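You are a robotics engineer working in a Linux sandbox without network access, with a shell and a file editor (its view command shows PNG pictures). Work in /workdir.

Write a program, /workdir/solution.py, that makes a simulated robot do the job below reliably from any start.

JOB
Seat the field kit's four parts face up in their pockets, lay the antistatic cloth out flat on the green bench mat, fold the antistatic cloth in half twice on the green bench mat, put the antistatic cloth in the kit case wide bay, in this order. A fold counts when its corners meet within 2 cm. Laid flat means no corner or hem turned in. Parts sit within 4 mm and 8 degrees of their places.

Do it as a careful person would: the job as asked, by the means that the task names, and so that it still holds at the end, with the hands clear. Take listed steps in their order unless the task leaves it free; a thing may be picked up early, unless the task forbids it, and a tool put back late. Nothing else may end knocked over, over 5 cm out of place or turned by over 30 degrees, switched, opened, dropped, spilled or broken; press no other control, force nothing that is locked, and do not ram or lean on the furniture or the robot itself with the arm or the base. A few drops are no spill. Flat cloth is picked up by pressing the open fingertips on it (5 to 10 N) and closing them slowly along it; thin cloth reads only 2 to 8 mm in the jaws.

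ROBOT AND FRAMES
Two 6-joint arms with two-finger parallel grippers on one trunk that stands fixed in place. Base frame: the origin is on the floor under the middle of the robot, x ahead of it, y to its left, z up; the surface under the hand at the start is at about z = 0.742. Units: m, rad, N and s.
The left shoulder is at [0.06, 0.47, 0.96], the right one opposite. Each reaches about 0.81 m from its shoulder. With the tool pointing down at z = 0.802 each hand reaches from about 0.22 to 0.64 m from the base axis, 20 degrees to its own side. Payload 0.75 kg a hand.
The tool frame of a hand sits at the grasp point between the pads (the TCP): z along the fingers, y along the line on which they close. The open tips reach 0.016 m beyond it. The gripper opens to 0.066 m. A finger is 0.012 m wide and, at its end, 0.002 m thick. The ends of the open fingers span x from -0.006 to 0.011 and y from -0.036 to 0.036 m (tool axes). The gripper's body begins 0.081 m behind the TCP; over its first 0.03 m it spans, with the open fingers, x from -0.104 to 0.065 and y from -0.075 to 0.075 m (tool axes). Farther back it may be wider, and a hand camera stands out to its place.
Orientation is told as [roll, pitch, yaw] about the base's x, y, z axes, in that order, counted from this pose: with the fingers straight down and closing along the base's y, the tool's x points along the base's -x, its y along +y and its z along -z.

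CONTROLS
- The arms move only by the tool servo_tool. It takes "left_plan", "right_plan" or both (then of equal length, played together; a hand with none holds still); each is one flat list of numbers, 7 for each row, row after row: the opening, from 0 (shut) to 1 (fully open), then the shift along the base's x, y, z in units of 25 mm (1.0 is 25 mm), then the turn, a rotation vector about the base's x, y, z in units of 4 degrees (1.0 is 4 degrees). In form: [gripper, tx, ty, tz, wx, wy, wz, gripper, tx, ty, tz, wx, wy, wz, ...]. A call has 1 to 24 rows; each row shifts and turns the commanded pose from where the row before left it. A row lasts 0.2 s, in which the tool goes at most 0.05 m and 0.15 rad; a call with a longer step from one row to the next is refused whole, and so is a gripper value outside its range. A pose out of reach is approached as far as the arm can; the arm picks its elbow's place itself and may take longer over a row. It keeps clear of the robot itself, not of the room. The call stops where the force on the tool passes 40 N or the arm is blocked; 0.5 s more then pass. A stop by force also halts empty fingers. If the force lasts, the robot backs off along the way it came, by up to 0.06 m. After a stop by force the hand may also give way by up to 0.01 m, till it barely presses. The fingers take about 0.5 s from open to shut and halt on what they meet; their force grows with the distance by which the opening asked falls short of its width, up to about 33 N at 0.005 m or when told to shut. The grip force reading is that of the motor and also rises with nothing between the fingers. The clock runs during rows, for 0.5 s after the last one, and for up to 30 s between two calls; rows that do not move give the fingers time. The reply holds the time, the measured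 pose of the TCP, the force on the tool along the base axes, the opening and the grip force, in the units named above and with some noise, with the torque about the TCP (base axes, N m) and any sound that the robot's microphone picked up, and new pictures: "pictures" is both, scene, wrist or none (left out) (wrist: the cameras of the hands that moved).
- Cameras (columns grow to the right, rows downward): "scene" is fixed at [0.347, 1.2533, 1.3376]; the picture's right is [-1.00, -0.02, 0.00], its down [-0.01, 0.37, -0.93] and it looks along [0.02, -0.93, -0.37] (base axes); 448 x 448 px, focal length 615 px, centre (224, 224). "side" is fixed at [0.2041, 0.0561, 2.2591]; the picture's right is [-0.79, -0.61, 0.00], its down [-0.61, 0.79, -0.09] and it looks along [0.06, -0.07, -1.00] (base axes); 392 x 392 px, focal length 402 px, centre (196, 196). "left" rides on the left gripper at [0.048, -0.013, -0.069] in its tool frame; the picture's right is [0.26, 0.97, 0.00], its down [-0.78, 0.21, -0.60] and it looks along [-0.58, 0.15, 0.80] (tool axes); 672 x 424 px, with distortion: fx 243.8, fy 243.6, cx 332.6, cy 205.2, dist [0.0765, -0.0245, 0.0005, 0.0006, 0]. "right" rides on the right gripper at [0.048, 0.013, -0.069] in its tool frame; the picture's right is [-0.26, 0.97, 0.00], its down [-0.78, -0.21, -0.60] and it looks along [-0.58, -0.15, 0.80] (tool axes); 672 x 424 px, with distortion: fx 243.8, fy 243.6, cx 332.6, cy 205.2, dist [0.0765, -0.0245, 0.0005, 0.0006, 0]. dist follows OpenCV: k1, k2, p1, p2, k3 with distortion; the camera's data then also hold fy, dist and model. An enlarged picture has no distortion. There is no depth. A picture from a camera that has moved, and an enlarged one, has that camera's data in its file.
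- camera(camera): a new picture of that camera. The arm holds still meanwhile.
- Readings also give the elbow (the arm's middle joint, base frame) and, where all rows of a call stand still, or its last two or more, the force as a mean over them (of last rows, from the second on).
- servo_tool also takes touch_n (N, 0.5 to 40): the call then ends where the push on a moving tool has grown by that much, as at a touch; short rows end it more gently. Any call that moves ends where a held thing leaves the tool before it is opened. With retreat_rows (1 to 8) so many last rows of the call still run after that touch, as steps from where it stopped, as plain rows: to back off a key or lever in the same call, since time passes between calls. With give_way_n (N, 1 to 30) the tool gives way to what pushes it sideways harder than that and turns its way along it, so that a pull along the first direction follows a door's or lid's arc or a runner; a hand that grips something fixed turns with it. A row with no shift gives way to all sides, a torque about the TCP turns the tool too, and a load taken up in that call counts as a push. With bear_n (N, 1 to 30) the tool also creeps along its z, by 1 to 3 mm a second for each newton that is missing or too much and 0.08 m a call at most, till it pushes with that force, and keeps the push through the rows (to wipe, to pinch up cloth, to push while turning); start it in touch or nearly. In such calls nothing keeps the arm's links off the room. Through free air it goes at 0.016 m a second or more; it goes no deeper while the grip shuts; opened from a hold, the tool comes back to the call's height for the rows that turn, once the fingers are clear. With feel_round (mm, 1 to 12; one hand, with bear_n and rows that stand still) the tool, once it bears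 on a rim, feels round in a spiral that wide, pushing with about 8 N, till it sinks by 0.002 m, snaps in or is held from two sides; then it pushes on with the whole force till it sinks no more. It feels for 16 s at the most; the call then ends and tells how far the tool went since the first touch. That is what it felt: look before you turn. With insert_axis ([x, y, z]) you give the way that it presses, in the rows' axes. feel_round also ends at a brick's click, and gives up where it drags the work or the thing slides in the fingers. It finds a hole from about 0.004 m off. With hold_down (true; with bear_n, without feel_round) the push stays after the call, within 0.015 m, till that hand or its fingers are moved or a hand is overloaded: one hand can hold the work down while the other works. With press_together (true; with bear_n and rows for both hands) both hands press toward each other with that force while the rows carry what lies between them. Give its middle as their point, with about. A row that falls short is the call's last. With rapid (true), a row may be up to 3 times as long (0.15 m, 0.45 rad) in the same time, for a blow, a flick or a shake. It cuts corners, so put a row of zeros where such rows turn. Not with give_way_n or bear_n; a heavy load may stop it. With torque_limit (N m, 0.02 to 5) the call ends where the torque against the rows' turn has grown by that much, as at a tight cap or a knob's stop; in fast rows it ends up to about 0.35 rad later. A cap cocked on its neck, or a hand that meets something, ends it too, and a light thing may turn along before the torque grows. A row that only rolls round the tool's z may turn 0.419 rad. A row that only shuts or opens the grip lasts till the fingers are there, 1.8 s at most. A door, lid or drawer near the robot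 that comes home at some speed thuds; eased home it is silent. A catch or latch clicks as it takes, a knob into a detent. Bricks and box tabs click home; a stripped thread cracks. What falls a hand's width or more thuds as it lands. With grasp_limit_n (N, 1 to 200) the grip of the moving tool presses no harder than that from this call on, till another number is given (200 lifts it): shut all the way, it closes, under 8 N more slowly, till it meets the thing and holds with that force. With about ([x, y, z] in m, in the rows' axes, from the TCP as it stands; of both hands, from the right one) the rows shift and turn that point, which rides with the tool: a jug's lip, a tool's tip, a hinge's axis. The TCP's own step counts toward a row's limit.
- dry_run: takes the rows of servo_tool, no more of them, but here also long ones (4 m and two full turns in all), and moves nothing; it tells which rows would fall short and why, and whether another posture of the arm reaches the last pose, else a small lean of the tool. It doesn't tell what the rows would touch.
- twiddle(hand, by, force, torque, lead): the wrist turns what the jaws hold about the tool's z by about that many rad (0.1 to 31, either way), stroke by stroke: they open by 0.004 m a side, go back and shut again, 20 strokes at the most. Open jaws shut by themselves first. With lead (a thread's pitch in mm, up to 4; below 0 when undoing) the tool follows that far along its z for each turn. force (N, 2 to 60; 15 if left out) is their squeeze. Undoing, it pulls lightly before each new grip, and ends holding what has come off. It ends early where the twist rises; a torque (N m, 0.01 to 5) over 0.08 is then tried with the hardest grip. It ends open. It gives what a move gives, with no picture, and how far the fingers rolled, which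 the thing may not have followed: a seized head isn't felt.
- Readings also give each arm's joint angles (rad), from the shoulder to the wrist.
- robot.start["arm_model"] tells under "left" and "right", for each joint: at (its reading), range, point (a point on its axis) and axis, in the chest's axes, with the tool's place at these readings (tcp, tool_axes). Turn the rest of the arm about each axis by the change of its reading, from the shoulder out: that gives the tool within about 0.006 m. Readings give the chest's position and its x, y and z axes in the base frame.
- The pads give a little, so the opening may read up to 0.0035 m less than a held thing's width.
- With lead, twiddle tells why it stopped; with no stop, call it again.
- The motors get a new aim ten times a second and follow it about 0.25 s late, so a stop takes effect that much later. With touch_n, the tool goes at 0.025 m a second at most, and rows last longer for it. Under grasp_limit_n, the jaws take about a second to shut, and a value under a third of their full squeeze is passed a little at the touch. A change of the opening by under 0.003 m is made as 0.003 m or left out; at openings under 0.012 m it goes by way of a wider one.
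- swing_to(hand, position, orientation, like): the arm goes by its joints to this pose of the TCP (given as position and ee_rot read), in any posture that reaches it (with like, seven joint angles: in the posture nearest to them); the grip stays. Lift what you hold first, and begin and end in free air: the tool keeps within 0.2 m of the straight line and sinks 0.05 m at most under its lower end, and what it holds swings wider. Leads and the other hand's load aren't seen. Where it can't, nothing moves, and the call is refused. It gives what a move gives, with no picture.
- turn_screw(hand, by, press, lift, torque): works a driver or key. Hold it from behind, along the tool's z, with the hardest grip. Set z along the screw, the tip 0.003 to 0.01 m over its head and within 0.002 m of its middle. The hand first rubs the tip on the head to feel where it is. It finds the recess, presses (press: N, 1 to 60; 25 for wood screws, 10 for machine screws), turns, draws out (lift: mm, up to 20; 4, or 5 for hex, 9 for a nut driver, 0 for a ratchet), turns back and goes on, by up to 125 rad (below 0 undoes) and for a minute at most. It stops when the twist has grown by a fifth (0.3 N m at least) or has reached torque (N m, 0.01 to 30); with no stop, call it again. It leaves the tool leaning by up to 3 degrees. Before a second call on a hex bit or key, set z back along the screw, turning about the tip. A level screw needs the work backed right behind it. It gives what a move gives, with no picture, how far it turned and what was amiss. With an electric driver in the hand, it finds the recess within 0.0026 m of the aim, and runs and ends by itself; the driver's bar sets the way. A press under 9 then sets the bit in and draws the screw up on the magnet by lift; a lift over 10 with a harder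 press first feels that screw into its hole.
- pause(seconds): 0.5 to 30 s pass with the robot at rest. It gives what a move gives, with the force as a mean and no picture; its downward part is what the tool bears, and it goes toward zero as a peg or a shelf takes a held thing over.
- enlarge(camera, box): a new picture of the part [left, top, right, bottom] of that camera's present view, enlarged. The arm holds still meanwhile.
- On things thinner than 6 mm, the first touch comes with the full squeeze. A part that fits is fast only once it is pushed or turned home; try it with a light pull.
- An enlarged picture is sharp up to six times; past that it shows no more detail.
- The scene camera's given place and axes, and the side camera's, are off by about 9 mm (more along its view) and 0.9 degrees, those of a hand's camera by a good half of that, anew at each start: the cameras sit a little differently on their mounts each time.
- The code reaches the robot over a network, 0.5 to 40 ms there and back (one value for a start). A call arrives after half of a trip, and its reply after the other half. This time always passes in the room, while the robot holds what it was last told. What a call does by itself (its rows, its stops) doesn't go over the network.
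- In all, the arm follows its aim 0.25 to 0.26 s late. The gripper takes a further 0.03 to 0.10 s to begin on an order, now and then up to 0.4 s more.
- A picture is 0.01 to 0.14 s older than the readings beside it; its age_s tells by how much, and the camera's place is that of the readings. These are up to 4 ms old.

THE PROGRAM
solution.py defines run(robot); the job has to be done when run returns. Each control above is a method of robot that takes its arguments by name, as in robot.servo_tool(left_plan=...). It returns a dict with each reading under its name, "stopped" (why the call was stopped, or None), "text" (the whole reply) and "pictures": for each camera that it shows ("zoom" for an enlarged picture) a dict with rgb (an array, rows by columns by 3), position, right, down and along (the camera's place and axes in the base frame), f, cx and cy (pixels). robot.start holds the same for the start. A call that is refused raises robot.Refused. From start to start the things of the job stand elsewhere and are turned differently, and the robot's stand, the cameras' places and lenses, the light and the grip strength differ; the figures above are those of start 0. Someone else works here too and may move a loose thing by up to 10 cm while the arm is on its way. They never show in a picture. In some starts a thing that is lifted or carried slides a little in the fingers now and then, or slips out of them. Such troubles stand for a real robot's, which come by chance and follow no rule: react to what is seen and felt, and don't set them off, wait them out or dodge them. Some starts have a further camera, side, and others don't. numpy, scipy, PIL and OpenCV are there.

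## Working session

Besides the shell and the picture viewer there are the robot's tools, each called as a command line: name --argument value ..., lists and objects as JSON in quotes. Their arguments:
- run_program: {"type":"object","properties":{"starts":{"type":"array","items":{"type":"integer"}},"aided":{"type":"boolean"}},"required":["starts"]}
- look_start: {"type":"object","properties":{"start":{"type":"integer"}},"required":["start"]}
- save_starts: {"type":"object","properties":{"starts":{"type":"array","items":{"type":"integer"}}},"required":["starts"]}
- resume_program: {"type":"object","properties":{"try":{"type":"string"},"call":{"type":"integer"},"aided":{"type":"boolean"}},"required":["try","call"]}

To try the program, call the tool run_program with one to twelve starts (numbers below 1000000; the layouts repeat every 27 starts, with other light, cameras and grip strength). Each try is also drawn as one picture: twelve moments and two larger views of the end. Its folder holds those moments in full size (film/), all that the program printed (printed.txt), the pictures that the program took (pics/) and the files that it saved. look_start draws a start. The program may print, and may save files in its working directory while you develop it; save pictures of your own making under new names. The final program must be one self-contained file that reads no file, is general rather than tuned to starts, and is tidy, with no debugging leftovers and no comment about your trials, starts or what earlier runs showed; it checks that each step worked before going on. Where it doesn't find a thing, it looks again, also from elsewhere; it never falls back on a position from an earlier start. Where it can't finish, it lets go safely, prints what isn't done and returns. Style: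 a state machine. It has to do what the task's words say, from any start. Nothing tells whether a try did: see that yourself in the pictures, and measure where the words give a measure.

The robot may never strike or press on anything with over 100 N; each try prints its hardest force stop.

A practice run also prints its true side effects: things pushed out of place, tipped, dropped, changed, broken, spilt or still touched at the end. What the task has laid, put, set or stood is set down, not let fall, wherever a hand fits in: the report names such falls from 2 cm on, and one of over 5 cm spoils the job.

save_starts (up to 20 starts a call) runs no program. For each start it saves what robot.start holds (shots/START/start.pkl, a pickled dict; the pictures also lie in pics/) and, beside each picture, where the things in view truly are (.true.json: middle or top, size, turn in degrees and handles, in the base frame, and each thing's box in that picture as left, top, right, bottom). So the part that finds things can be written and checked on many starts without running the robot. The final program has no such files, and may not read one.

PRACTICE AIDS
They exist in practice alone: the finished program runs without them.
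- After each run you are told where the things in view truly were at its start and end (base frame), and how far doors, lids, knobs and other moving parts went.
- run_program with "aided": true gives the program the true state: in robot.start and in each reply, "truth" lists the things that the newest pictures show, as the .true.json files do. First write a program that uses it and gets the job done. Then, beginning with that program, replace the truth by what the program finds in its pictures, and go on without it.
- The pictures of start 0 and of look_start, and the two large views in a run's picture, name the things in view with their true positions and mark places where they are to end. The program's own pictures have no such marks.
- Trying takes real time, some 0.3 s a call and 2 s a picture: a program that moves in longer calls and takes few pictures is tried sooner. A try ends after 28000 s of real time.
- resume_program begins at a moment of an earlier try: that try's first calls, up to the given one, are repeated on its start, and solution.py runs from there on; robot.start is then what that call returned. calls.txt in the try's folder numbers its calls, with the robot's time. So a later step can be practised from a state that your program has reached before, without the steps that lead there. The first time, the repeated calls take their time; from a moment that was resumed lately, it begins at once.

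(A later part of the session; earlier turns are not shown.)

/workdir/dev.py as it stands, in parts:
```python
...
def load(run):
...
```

```bash
cd /workdir; cat src/50_pinch.py
```

```text
# ---------------------------------------------------------------- taking up cloth

GRIPPER_BODY = np.array([[x, y * side, -0.097] for x, y in ((-0.104, 0.04), (0.0, 0.075), (0.065, 0.05)) for side in (1, -1)])
LEAST_HAND_GAP = 0.012
EMPTY_JAWS = 0.0012
PRESS_ON_CLOTH = 6.5
KIT_HEIGHT = 0.042


def leaned(axes, towards, angle):
    """The tool with its body leaning towards a level direction."""
    return turn(np.cross(UP, at(unit(towards), 0)) * angle) @ axes


def outside(frame, points, half, centre=0.0):
    """How far the points lie outside an oblong; negative within it."""
    return (abs(frame.to_local(points)[..., :2] - centre) - half).max(-1)


def headroom(mat, tip, axes):
    """How far the gripper's body stays above the bench, and above the case with the parts in it."""
    points = tip + GRIPPER_BODY @ axes.T
    return (points[:, 2] - mat.level - KIT_HEIGHT * (outside(mat.case, points, CASE.size[:2] / 2) < 0.025)).min()


def bare_for_fingers(mat, points):
    return bool(np.all((outside(mat.case, points, CASE.size[:2] / 2) > 0.012) | (outside(mat.case, points, BAY_HALF, BAY_CENTRE) < -0.012)))


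def within_reach(arm, tip, yaw, mat, leans=()):
    """The pose nearest to the wanted one that the arm reaches with the gripper's body clear."""
    bearing = arm.bearing(tip)
    outwards = direction(bearing)
    changes = sorted(itertools.product(np.arange(-0.6, 1.5, 0.05), (0, 0.3, 0.6, 1.0)), key=lambda c: abs(c[0]) + c[1])
    for shortfall in np.arange(0, 0.4, 0.01):
        for tilt, untwist in changes:
            axes = tool_axes(bearing + np.clip(yaw - bearing, untwist - 2.9, 2.9 - untwist))
            for towards, angle in (*leans, (-outwards, tilt)):
                axes = leaned(axes, towards, angle)
            point = tip - at(outwards, 0) * shortfall
            rise = max(0, 0.008 - headroom(mat, point, axes))
            if rise < 0.012 + shortfall and arm.reaches(point + rise * UP, axes):
                return point + rise * UP, axes
    raise Trouble("the %s hand can't get there" % arm.name)


def shifted(arm, shift):
    """The tool's pose moved by the shift, leaning back or falling short as its reach demands."""
    tip, axes = arm.pose()
    outwards = direction(arm.bearing(tip))
    for shortfall, tilt in itertools.product(np.arange(0, 0.1, 0.01), np.arange(0, 0.3, 0.05)):
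        pose = tip + shift - at(outwards, 0) * shortfall, leaned(axes, -outwards, tilt)
        if arm.reaches(*pose):
            return pose
    return tip + shift, axes


class Pinch:
    """Cloth is taken at an edge: the inner finger lands a bite inside it and the outer one a margin outside.

    With a margin the outer finger sweeps the edge up, with all its layers, while the inner one stays put.
    Without one both fingers stand on the cloth and gather its top layer.
    """

    def __init__(self, edge, inward, bite, margin=0.006, drop=0.0):
        self.edge, self.inward, self.bite, self.margin = edge, unit(inward), bite, margin
        self.scoops, self.drop = margin > 0, drop
        self.opening = self.yaw = self.tilt = self.closing = self.pose = self.held = self.spot = self.depth = None

    def plan(self, arm, mat, lean=0.0):
        """Finds a pose with both fingertips on the level and room to press. Tells whether there is one."""
        bearing = arm.bearing(self.edge)
        off_line = wrap(bearing - heading(self.inward) - np.pi / 2, np.pi)
        choices = itertools.product(np.arange(0, min(0.7, abs(off_line)) + 0.01, 0.1),
                                    np.arange(lean, 0.76, 0.05))
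        for twist, tilt in sorted(choices, key=lambda choice: 2 * choice[0] + choice[1]):
            self.yaw = bearing - off_line + twist * np.sign(off_line)
            self.closing = direction(heading(self.inward) + twist * np.sign(off_line))
            margin = self.margin + 0.005 * np.tan(twist) * self.scoops
            self.opening = self.bite + margin
            tip, axes = at(self.edge + self.closing * (self.bite - margin) / 2, mat.level), tool_axes(self.yaw, tilt)
            if (all(arm.reaches(tip + axes[:, 2] * depth, axes) for depth in (0.02, -0.05))
                    and arm.joints_for(tip, axes)[2] > 0.62 and headroom(mat, tip, axes) > 0.006
                    and bare_for_fingers(mat, self.edge + np.outer([-margin, self.bite], self.closing))):
                self.pose, self.tilt = (tip + 0.006 * UP, leaned(axes, -self.closing, self.roll(0))), tilt
                return True
        return False

    def roll(self, share):
        """The lean that keeps the outer finger on the mat when this share of the opening is closed."""
        if self.drop:
            return (self.drop if self.opening * (1 - share) > self.bite - X.caught else X.after) / self.opening
        return self.scoops * min((X.thick - X.sink * share) / (self.opening * (1 - share) + 0.002), X.maxroll)

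    def roll_rows(self, arm, angle, shift=np.zeros(3), count=2):
        spin = np.cross(at(self.closing, 0), UP) * angle
        return [(arm.opening, (shift + 1e-4 * UP - np.cross(spin, self.pose[1] @ arm.TIP)) / count, spin / count)] * count

    def slide(self):
        return at(self.closing, 0) * self.opening / 2 * self.scoops


def plan_pinches(rig, mat, pinches, least_lean=0.0):
    """Plans the pinches so that the two grippers stay apart. Tells whether that works."""
    for lean in np.arange(least_lean, 0.72, 0.05):
        if not all(pinch.plan(arm, mat, lean) for arm, pinch in pinches.items()):
            return False
        poses = [[(pinches[arm].pose[0] + shift, pinches[arm].pose[1]) for shift in (0.03 * UP, pinches[arm].slide())]
                 if arm in pinches else [arm.pose()] for arm in rig.arms]
        if min(hand_gap(*pair) for pair in itertools.product(*poses)) > LEAST_HAND_GAP:
            return True
    return False


def close_on_cloth(rig, pinches):
    """Presses the open fingers down, then in turns slides each tool as its pinch asks and shuts it a little."""
    force = X.force
    start = {arm: arm.pose()[0] for arm in pinches}
    rig.grip({arm: arm.opening for arm in pinches}, 7, bear_n=force)
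    pressed = {arm: arm.pose()[0] for arm in pinches}  # dev
    led = {arm: np.zeros(3) for arm in pinches}
    count = int(np.ceil(max(pinch.opening for pinch in pinches.values()) / X.step))
    track = {arm: [] for arm in pinches}  # dev

    def slid(arm):
        return (arm.pose()[0] - start[arm]) * [1, 1, 0]
    for step in range(count - 1):
        for attempt in range(X.attempts):
            rows = {}
            for arm, pinch in pinches.items():
                way = at(pinch.closing, 0)
                behind = pinch.slide() * (step + 1) / (count - 0.5) - slid(arm)
                lead = np.clip(behind @ way, 0, 0.006) * way + X.across * (behind - (behind @ way) * way)
                if attempt and np.linalg.norm(lead) < 0.002:
                    continue
                lead += way * X.lead * pinch.scoops * (step == 0)
                led[arm] += lead
                roll = pinch.roll((step + 0.5) / count) - pinch.roll(max(step - 0.5, 0) / count)
                rows[arm] = pinch.roll_rows(arm, roll * (not attempt), lead)
            if rows and rig.shift(rows, bear_n=force):
                led = {arm: slid(arm) for arm in pinches}
                rig.grip({arm: arm.opening for arm in pinches}, 4, bear_n=force)
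        rig.shift({arm: [(pinch.opening * (1 - (step + 1) / count) * (step < count - 2), np.zeros(3))]
                   for arm, pinch in pinches.items()}, **X.pics)
        for arm in pinches: track[arm].append(int(round(slid(arm)[:2] @ pinches[arm].closing * 1e3)))  # dev
    for arm, pinch in pinches.items():
        pinch.held = arm.pose()[0][:2]
        pinch.spot = start[arm][:2] + pinch.closing * pinch.opening / 2
        pinch.depth = (pinch.spot - pinch.edge) @ pinch.closing
        log('slid', arm.name, (pressed[arm] - start[arm])[:2] @ pinch.closing, slid(arm)[:2] @ pinch.closing, pinch.opening / 2, 'across', cross(pinch.closing, slid(arm)), X.force, X.thick, pinch.depth, track[arm])
    rig.shift({arm: [(0, at(0.6 * (slid(arm) - led[arm]), 0.008))] + [(0, 3e-5 * UP)] * 2 for arm in pinches})


def take_up(rig, mat, choices, lift=0.035, lean=0.0):
    """Tries each arm's pinches in turn till all hold cloth. Returns the pinches that hold, or None."""
    waiting, held = {arm: list(pinches) for arm, pinches in choices.items()}, {}
    heights = 0.09, 0.025
    while waiting and all(waiting.values()):
        pinches = {arm: rest.pop(0) for arm, rest in waiting.items()}
        if X.vary: X.force, X.thick = X.vary()  # dev
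        if not plan_pinches(rig, mat, pinches, lean):
            log('no pose')
            break

        def above(height):
            return {arm: (pinch.pose[0] + height * UP, pinch.pose[1]) for arm, pinch in pinches.items()}
        for arm, pinch in pinches.items():
            arm.opening, arm.yaw = pinch.opening, pinch.yaw
            draw([(pinch.pose[0][:2], arm.yaw, pinch.opening)])
        if rig.move({arm: [above(height)[arm] for height in heights] for arm in pinches}, 0.2):
            break
        heights = 0.025,
        rig.settle(above(0.018), 0.002, 2)
        rig.move({arm: [pose] for arm, pose in above(0).items()}, 0.06)
        rig.settle(above(0), 0.0015, 4)
        close_on_cloth(rig, pinches)
        rig.move({arm: [(at(pinch.held, mat.level + lift), pinch.pose[1])] for arm, pinch in pinches.items()}, 0.06)
        for arm, pinch in pinches.items():
            log('P', arm.name, 'scoop' if pinch.scoops else 'ridge', pinch.bite, 'tilt %.2f' % np.arccos(-pinch.pose[1][2, 2]), arm.gap, 'OK' if arm.gap > EMPTY_JAWS else 'fail')
            if arm.gap > EMPTY_JAWS:
                held[arm] = pinch
                del waiting[arm]
    if waiting:
        let_go(rig, list(choices))
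        return None
    return held


def let_go(rig, arms, away=(0.0, 0.0), opening=0.028, clear=0.012):
    """Opens the fingers while drawing them away from the cloth's edge, and lifts the hands once they are clear of it."""
    for arm in arms:
        arm.opening = opening
    rig.move({arm: [shifted(arm, at(away, 0) * 0.012)] for arm in arms}, 0.03)
    rig.grip({arm: opening for arm in arms})
    rig.move({arm: [shifted(arm, at(away, 0) * clear + height * UP) for height in (0.02, 0.07)] for arm in arms}, 0.12)


def withdraw(rig, arm, opening=0.02):
    """Lets go with a leaning hand: the upper finger lifts, then both slide back along their own length."""
    axes = arm.pose()[1]
    arm.opening = opening
    rig.move({arm: [shifted(arm, axes[:, 1] * np.sign(axes[2, 1]) * opening / 2)]}, 0.03)
    rig.move({arm: [shifted(arm, -0.025 * axes[:, 2])]}, 0.05)
    rig.move({arm: [shifted(arm, 0.07 * UP)]}, 0.12)


class Pair:
    """Both hands with cloth between them, moved as one. Its angle is that of the line from right to left."""

    def __init__(self, rig, mat, held):
        self.rig, self.mat = rig, mat
        left, right = (held[arm].held for arm in rig.arms)
        self.centre, self.span = (left + right) / 2, distance(left, right)
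        self.angle = np.pi / 2 + wrap(heading(left - right) - np.pi / 2)
        self.twists = {arm: arm.yaw - self.angle for arm in rig.arms}

    def poses(self, centre, height, angle, pitch=(0.0, 0.0), splay=(0.0, 0.0), turns=(0.0, 0.0)):
        """Pitch leans the tools' bodies to the left of the line; splay leans them apart, more so where needed."""
        along = direction(angle)
        for more in np.arange(0, 1.0, 0.1):
            poses = {arm: within_reach(arm, at(centre + along * arm.side * self.span / 2, self.mat.level + height),
                                       angle + self.twists[arm] + own_turn, self.mat,
                                       [(along * arm.side, own_splay + more), (left_of(along), own_pitch)])
                     for arm, own_pitch, own_splay, own_turn in zip(self.rig.arms, pitch, splay, turns)}
            if hand_gap(*poses.values()) > LEAST_HAND_GAP:
                return poses
        raise Trouble("the hands have no room side by side")

    def carry(self, stations, speed):
        poses = [self.poses(*station) for station in stations]
        stop = self.rig.move({arm: [pose[arm] for pose in poses] for arm in self.rig.arms}, speed)
        if stop:
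            raise Trouble("carrying the cloth: " + stop)
        if min(arm.gap for arm in self.rig.arms) < EMPTY_JAWS:
            raise Trouble("the cloth slipped out of a hand")

    def arrive(self, *station):
        poses = self.poses(*station)
        self.rig.move({arm: [pose] for arm, pose in poses.items()}, 0.05)
        self.rig.settle(poses, 0.0015, 4)


def put_cloth_down(rig, mat):
    """Whatever cloth the hands still hold is brought over the mat, lowered and let go."""
    holding = [arm for arm in rig.arms if arm.opening == 0 and arm.gap > EMPTY_JAWS]
    empty = [arm for arm in rig.arms if arm not in holding]
    for arm in empty:
        arm.opening = FULL_OPENING
        rig.move({arm: [shifted(arm, 0.06 * UP)]})
        rig.move({arm: [parked(arm)]})
    if holding:
        tips = np.array([arm.pose()[0] for arm in holding])
        middle = tips.mean(0)
        over = at(np.clip(middle[:2], mat.centre - [0.1, 0.1], mat.centre + [0.0, 0.05]), middle[2]) - middle
        for shift in (over, (mat.level + 0.025 - tips[:, 2].min()) * UP):
            rig.move({arm: [shifted(arm, shift)] for arm in holding}, 0.1)
        let_go(rig, holding)
```

```bash
cd /workdir; ls -d */ | head -30; ls tries 2>/dev/null | tail -30; cat lg.sh mm.py; for s in 3 8 15 19 5; do echo == $s; sh lg.sh 070_start$s 'flat\?|SEEN|TROUBLE' 200; done
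```

```text
__pycache__/
pics/
runs/
shots/
src/
src_ctx10/
src_ctx11/
src_ctx7/
src_ctx8/
src_ctx9/
start0/
v/
# usage: lg.sh RUN_start [grep]
grep -E "${2:-.}" runs/$1/log.txt | python -c "
import sys,re
for l in sys.stdin: print(re.sub(r' +',' ',re.sub(r'(\d+\.\d)\d+(?![\d]*e)',lambda m:m.group(0)[:5] if m.group(0).startswith('0.') else m.group(1),l.rstrip())).replace('[ ','[').replace(' ]',']').replace(', ',',')[:${3:-170}])"
import sys,glob,cv2,numpy as np
# usage: run-prefix scale starts... -> v/a.png rows = starts
run,sc=sys.argv[1],float(sys.argv[2]); rows=[]
for s in sys.argv[3:]:
    s,_,rng=s.partition(':'); fs=sorted(glob.glob(f'runs/{run}_start{s}/m*.png'))
    if rng: a,b=rng.split('-'); fs=fs[int(a):int(b) if b else None]
    ims=[cv2.resize(cv2.imread(f)[:,:int(__import__("os").environ.get("WW",999))],None,fx=sc,fy=sc,interpolation=cv2.INTER_AREA) for f in fs]
    h=max(i.shape[0] for i in ims); r=np.hstack([cv2.copyMakeBorder(i,0,h-i.shape[0]+2,0,2,0) for i in ims]); cv2.putText(r,s,(3,h-5),0,0.6,(255,255,255),2); rows.append(r)
w=max(r.shape[1] for r in rows); cv2.imwrite('v/a.png',np.vstack([cv2.copyMakeBorder(r,0,0,0,w-r.shape[1],0) for r in rows]))
== 3
49 t45 SEEN 1 heap 0.24 0.25 [[342,-540,-1],[464,-523,-1],[484,-696,-1],[372,-681,-1]] [91,103,104,106,115,131]
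85 t89 SEEN 2 drag 0.33 0.35 [[478,-341,1],[345,-60,3],[432,-211,7],[378,-332,1]] [95,96,99,100,119,133]
122 t138 SEEN 3 drag 0.37 0.39 [[351,-52,1],[484,-313,12],[410,-411,1],[336,-237,1]] [82,94,95,116,135,141]
161 t189 SEEN 4 kite 0.47 0.48 [[488,-10,3],[468,-251,1],[535,-353,1],[343,-79,2]] [91,95,96,116,137]
223 t272 SEEN 5 hem 0.49 0.50 [[383,-113,1],[586,-241,18],[523,-299,24],[616,-23,1]] [78,99,115,128]
262 t320 SEEN 6 drag 0.45 0.47 [[293,-395,4],[426,-187,1],[354,-8,1],[461,-260,1]] [66,100,108,143]
298 t367 SEEN 7 hem 0.74 0.74 [[314,-318,3],[359,-33,1],[609,-26,11],[577,-303,7]] [93,101,113,136]
330 t411 SEEN 8 drag 0.42 0.44 [[409,3,19],[401,-290,11],[440,-471,-1],[493,-291,14]] [87,95,116,124,136,136]
369 t465 SEEN 9 kite 0.66 0.68 [[555,40,-1],[307,-180,18],[524,-439,7],[451,-239,1]] [94,95,121,127,141]
409 t519 SEEN 10 kite 0.62 0.64 [[554,29,1],[407,-245,19],[485,-430,-1],[296,-150,1]] [64,96,101,126]
445 t570 SEEN 11 hem 0.95 0.96 [[280,5,1],[300,-315,12],[633,-324,6],[611,5,8]] [91,103,104,107]
445 t570 flat? 0.946 [0.344 0.323 0.341 0.337] 0.011 -0.001
501 t643 SEEN 12 back 0.94 0.95 [[284,-9,1],[297,-323,19],[634,-344,5],[612,-12,8]] [79,93,107,120]
501 t643 flat? 0.936 [0.331 0.322 0.342 0.342] 0.017 -0.018
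== 8
49 t44 SEEN 1 heap 0.24 0.25 [[383,-421,-1],[474,-371,1],[561,-511,-1],[467,-517,21]] [90,106,106,109,130,133,134]
87 t92 SEEN 2 drag 0.35 0.37 [[455,-244,1],[371,50,3],[481,-99,1],[331,-229,12]] [72,78,100,111]
119 t137 SEEN 3 drag 0.45 0.46 [[378,-196,1],[500,-312,-1],[310,-194,6],[418,116,7]] [66,125,129,137,140]
155 t184 SEEN 4 drag 0.56 0.57 [[387,-171,14],[425,87,24],[419,-140,3],[489,-340,-1]] [98,114,119,122,125]
212 t262 SEEN 5 kite 0.60 0.59 [[389,-129,2],[584,76,2],[300,-20,11],[491,-306,7]] [69,95,102,118,141]
250 t311 SEEN 6 hem 0.98 0.99 [[295,-259,1],[291,67,28],[620,105,1],[627,-232,20]] [95,97,103,142]
250 t311 flat? 0.979 [0.341 0.341 0.343 0.343] 0.025 -0.006
306 t381 SEEN 7 hem 0.89 0.90 [[635,-220,15],[615,81,1],[313,120,1],[300,-224,1]] [94,96,98,116,132]
306 t381 flat? 0.892 [0.334 0.327 0.351 0.289] 0.010 -0.025
364 t457 SEEN 8 back 0.98 0.98 [[623,-234,15],[618,94,1],[287,99,3],[292,-240,1]] [96,105,107,121]
364 t457 flat? 0.977 [0.340 0.342 0.345 0.340] 0.017 -0.008
398 t505 SEEN 9 hem 0.95 0.96 [[299,-245,1],[304,80,22],[634,86,8],[638,-237,9]] [93,95,103,128]
398 t505 flat? 0.954 [0.338 0.339 0.344 0.330] 0.022 -0.021
437 t558 SEEN 10 hem 0.98 0.98 [[627,-231,16],[637,80,1],[313,122,12],[294,-215,3]] [98,98,106,126]
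437 t558 flat? 0.978 [0.336 0.343 0.349 0.340] 0.019 -0.001
475 t605 SEEN 11 back 0.96 0.96 [[625,-235,15],[617,86,1],[287,98,9],[291,-232,1]] [87,99,101,123]
475 t605 flat? 0.956 [0.329 0.331 0.351 0.342] 0.018 -0.017
== 15
49 t43 SEEN 1 heap 0.25 0.25 [[406,-391,-1],[524,-341,-1],[601,-467,-1],[533,-441,42]] [97,100,107,112,128,139]
85 t95 SEEN 2 drag 0.36 0.39 [[358,-316,1],[443,-235,1],[380,70,13],[381,-151,1]] [75,88,101,121,128]
122 t144 SEEN 3 kite 0.36 0.38 [[589,-278,27],[358,-94,11],[533,89,34],[408,-62,9]] [35,75,105,131,135]
188 t226 SEEN 4 drag 0.32 0.35 [[414,105,6],[451,-217,7],[448,-366,-1],[408,-226,1]] [42,92,120,125,128]
226 t278 SEEN 5 kite 0.55 0.58 [[576,125,17],[386,-143,3],[533,-348,2],[323,-81,8]] [42,91,98,127]
264 t331 SEEN 6 hem 0.92 0.96 [[303,126,3],[292,-209,1],[623,-238,1],[629,88,17]] [95,96,99,110]
264 t331 flat? 0.920 [0.338 0.324 0.338 0.323] 0.007 -0.000
299 t381 SEEN 7 back 0.94 0.97 [[285,93,1],[287,-231,1],[628,-248,1],[614,82,18]] [79,94,102,105]
299 t381 flat? 0.935 [0.332 0.326 0.337 0.339] 0.008 -0.017
334 t428 SEEN 8 hem 0.94 0.97 [[646,92,1],[620,-224,15],[297,-247,3],[321,79,1]] [94,96,114,120]
334 t428 flat? 0.937 [0.337 0.338 0.339 0.324] 0.015 -0.021
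367 t476 SEEN 9 hem 0.95 0.99 [[320,107,1],[291,-215,1],[621,-239,1],[621,84,12]] [100,115,116,117]
367 t476 flat? 0.948 [0.334 0.339 0.344 0.333] 0.016 -0.005
451 t580 SEEN 10 kite 0.88 0.92 [[301,114,1],[289,-211,1],[624,-214,1],[616,80,12]] [92,101,111,120]
451 t580 flat? 0.884 [0.330 0.339 0.304 0.326] 0.013 -0.003
490 t635 SEEN 11 hem 0.95 0.98 [[611,-232,22],[296,-220,18],[294,109,5],[628,75,1]] [97,100,119,121]
490 t635 flat? 0.951 [0.341 0.338 0.34 0.331] 0.016 -0.008
== 19
49 t43 SEEN 1 heap 0.25 0.25 [[384,-493,-1],[492,-459,-1],[542,-602,-1],[462,-610,-1]] [106,106,110,115,116,116,127]
83 t84 SEEN 2 drag 0.38 0.41 [[363,110,1],[395,-149,5],[485,-313,3],[410,-206,1]] [70,90,99,129,130]
121 t139 SEEN 3 hem 0.85 0.87 [[599,131,6],[282,17,11],[381,-298,1],[553,-191,5]] [90,95,104,119,139,139]
121 t139 flat? 0.846 [0.355 0.346 0.254 0.334] 0.020 0.007
179 t211 SEEN 4 hem 0.97 0.98 [[297,113,1],[634,92,10],[632,-234,14],[294,-229,1]] [94,96,98,117]
179 t211 flat? 0.968 [0.338 0.338 0.346 0.338] 0.014 -0.018
204 t248 TROUBLE the cloth slipped out of a hand
220 t270 SEEN 5 back 0.17 0.18 [[481,-49,62],[527,-64,10],[615,10,8],[455,20,14]] [91,92,110,120,139,141,143]
259 t323 SEEN 6 drag 0.38 0.40 [[410,26,1],[426,56,40],[447,-215,19],[303,-236,1]] [100,109,114,134]
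294 t367 SEEN 7 drag 0.69 0.72 [[355,-201,4],[410,-345,2],[590,-171,1],[420,92,16]] [108,113,115,118,126]
332 t418 SEEN 8 hem 0.86 0.89 [[272,33,6],[364,-278,7],[626,-234,2],[594,85,17]] [94,105,114,128,137]
332 t418 flat? 0.858 [0.358 0.330 0.270 0.331] 0.028 0.002
367 t466 SEEN 9 hem 0.96 0.99 [[628,96,4],[617,-232,12],[283,-244,4],[288,79,1]] [94,95,109,126]
367 t466 flat? 0.959 [0.341 0.341 0.343 0.330] 0.018 -0.010
424 t537 SEEN 10 hem 0.96 0.98 [[293,112,2],[302,-224,1],[636,-232,1],[621,89,18]] [94,96,110,123,138]
424 t537 flat? 0.957 [0.340 0.338 0.343 0.331] 0.014 -0.017
462 t587 SEEN 11 hem 0.97 0.99 [[624,101,2],[647,-230,15],[314,-277,1],[294,47,1]] [94,95,105,125]
462 t587 flat? 0.965 [0.339 0.340 0.341 0.337] 0.019 -0.008
495 t628 SEEN 12 hem 0.96 0.98 [[274,92,3],[301,-236,1],[632,-231,15],[600,89,15]] [91,95,108,128,140]
495 t628 flat? 0.961 [0.341 0.332 0.342 0.339] 0.017 -0.003
== 5
49 t45 SEEN 1 heap 0.26 0.26 [[350,-495,-1],[424,-414,-1],[533,-535,-1],[507,-593,-1]] [78,98,105,106,124,125,138,143]
82 t93 SEEN 2 drag 0.36 0.39 [[425,106,11],[444,-217,8],[427,-361,3],[503,-202,7]] [52,77,98,133,135]
121 t147 SEEN 3 kite 0.37 0.39 [[573,128,13],[509,-191,1],[474,-346,-1],[425,-158,1]] [46,95,114,129,139]
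159 t193 SEEN 4 drag 0.34 0.37 [[473,-371,9],[363,-196,1],[420,101,10],[479,-196,3]] [56,69,118,127,138,141]
218 t272 SEEN 5 drag 0.29 0.31 [[403,121,1],[416,-177,1],[354,-354,2],[358,-218,1]] [49,58,129]
280 t346 SEEN 6 kite 0.46 0.48 [[578,138,2],[355,-116,1],[512,-317,6],[344,-107,1]] [41,54,97]
317 t399 SEEN 7 hem 0.48 0.51 [[660,85,24],[630,-238,10],[308,-236,3],[644,-229,18]] [52,60,98]
352 t450 SEEN 8 drag 0.33 0.36 [[482,-337,17],[328,-192,4],[412,116,4],[354,-187,1]] [51,62,122,123,132]
393 t499 SEEN 9 drag 0.31 0.33 [[403,131,4],[400,-198,4],[381,-339,-1],[385,-180,10]] [44,64,123,131,142]
465 t592 SEEN 10 kite 0.31 0.33 [[582,133,1],[429,-152,4],[548,-297,7],[439,-137,16]] [73,75,114,128,131]
506 t642 SEEN 11 drag 0.40 0.43 [[318,-340,-1],[428,-158,1],[423,114,14],[476,-192,1]] [69,87,106,142]
```

```bash
cd /workdir; python - <<'E'
import cv2,numpy as np
fs=[(3,11),(3,12),(8,6),(8,8),(8,9),(8,10),(8,11),(15,6),(15,7),(15,8),(15,9),(15,11),(19,4),(19,9),(19,10),(19,11)]
ims=[]
for s,k in fs:
    im=cv2.imread(f'runs/070_start{s}/m{k:02d}.png')
    ims.append(im)
print(ims[0].shape)
rows=[np.hstack([cv2.resize(i[20:330,20:340],None,fx=1,fy=1) for i in ims[r*4:r*4+4]]) for r in range(4)]
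cv2.imwrite('v/a.png',np.vstack(rows))
E
```

```text
(360, 510, 3)
```

View /workdir/v/a.png

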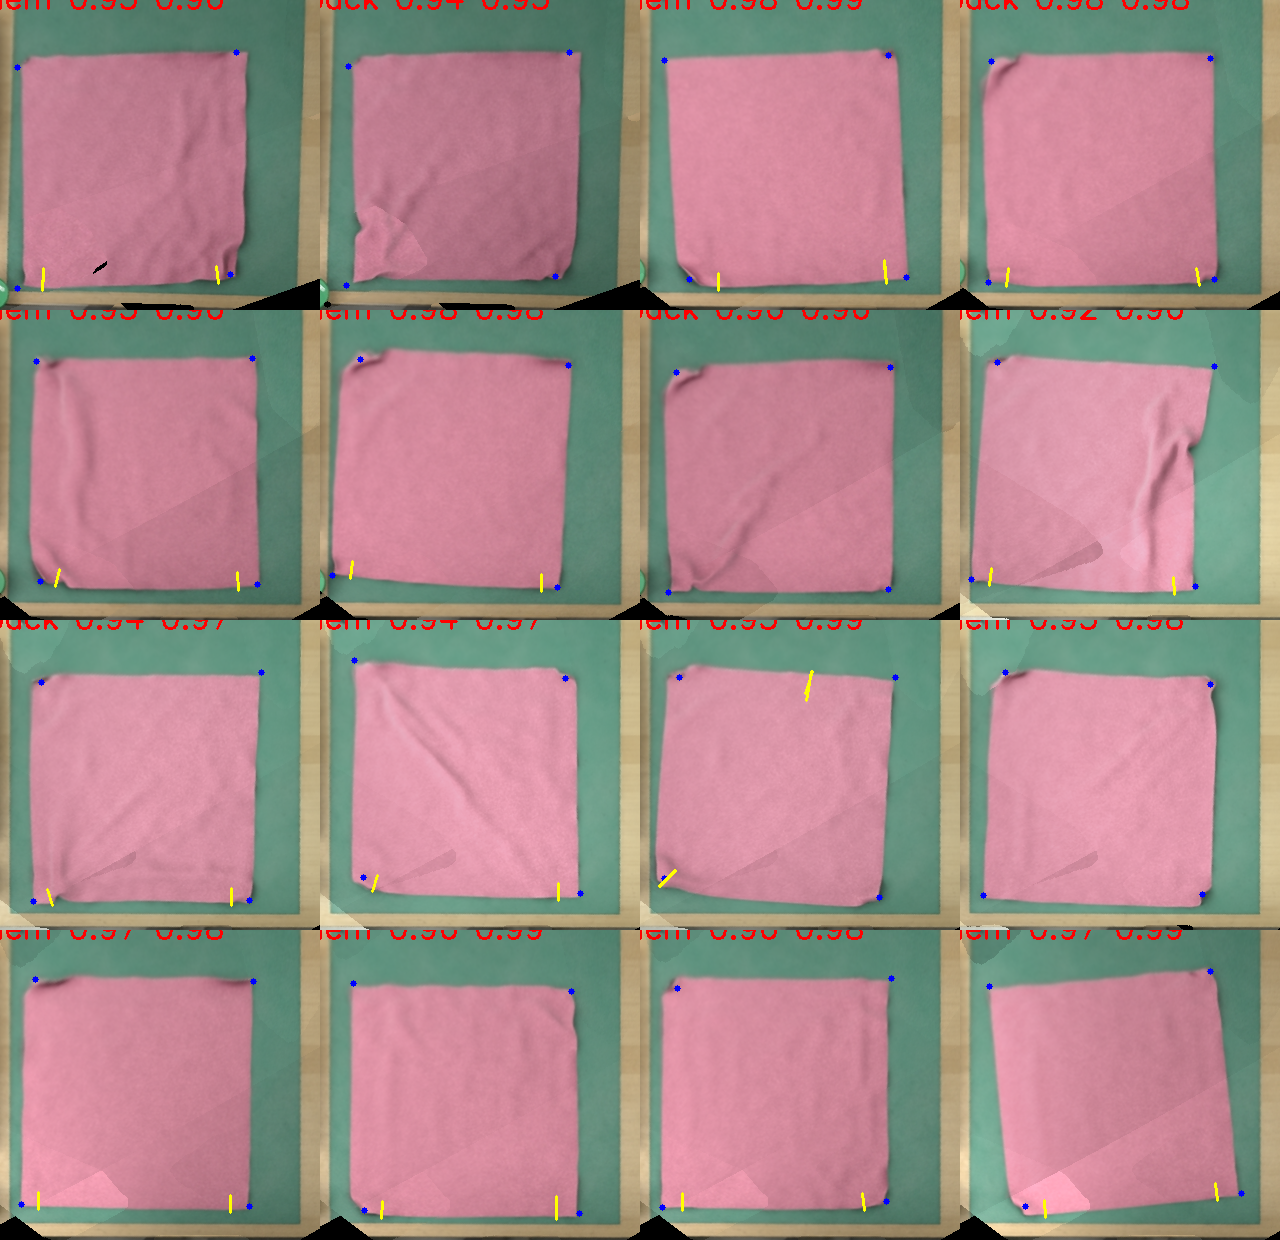

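```bash
cd /workdir; WW=480 python mm.py 070 0.26 5 3:0-11; python - <<'E'
import json,glob
for s in (3,5,8,15,19):
    t=json.load(open(sorted(glob.glob(f'shots/{s}/pics/*right.true.json')+glob.glob(f'shots/{s}/*/*scene.true.json'))[-1]))
    t=t if isinstance(t,list) else t.get('things',t)
    for x in (t if isinstance(t,list) else t.values()):
        if 'cloth' in str(x.get('name','')): print(s,{k:v for k,v in x.items() if k not in('own_corners','box')})
E
```

```text
3 {'name': 'antistatic cloth', 'centre': [0.443, -0.589, 0.759], 'corners': [[0.336, -0.536, 0.752], [0.372, -0.681, 0.741], [0.539, -0.689, 0.746], [0.469, -0.498, 0.76]], 'top_z': 0.802, 'lies_open': 0.25}
5 {'name': 'antistatic cloth', 'centre': [0.457, -0.467, 0.759], 'corners': [[0.339, -0.492, 0.748], [0.507, -0.593, 0.741], [0.581, -0.519, 0.752], [0.428, -0.375, 0.759]], 'top_z': 0.806, 'lies_open': 0.26}
8 {'name': 'antistatic cloth', 'centre': [0.493, -0.432, 0.758], 'corners': [[0.374, -0.417, 0.75], [0.52, -0.538, 0.752], [0.613, -0.491, 0.742], [0.486, -0.333, 0.753]], 'top_z': 0.799, 'lies_open': 0.25}
15 {'name': 'antistatic cloth', 'centre': [0.525, -0.394, 0.758], 'corners': [[0.41, -0.352, 0.751], [0.584, -0.51, 0.748], [0.652, -0.444, 0.746], [0.543, -0.306, 0.764]], 'top_z': 0.804, 'lies_open': 0.25}
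19 {'name': 'antistatic cloth', 'centre': [0.487, -0.506, 0.758], 'corners': [[0.372, -0.487, 0.741], [0.462, -0.61, 0.741], [0.59, -0.596, 0.753], [0.51, -0.415, 0.762]], 'top_z': 0.805, 'lies_open': 0.25}
```

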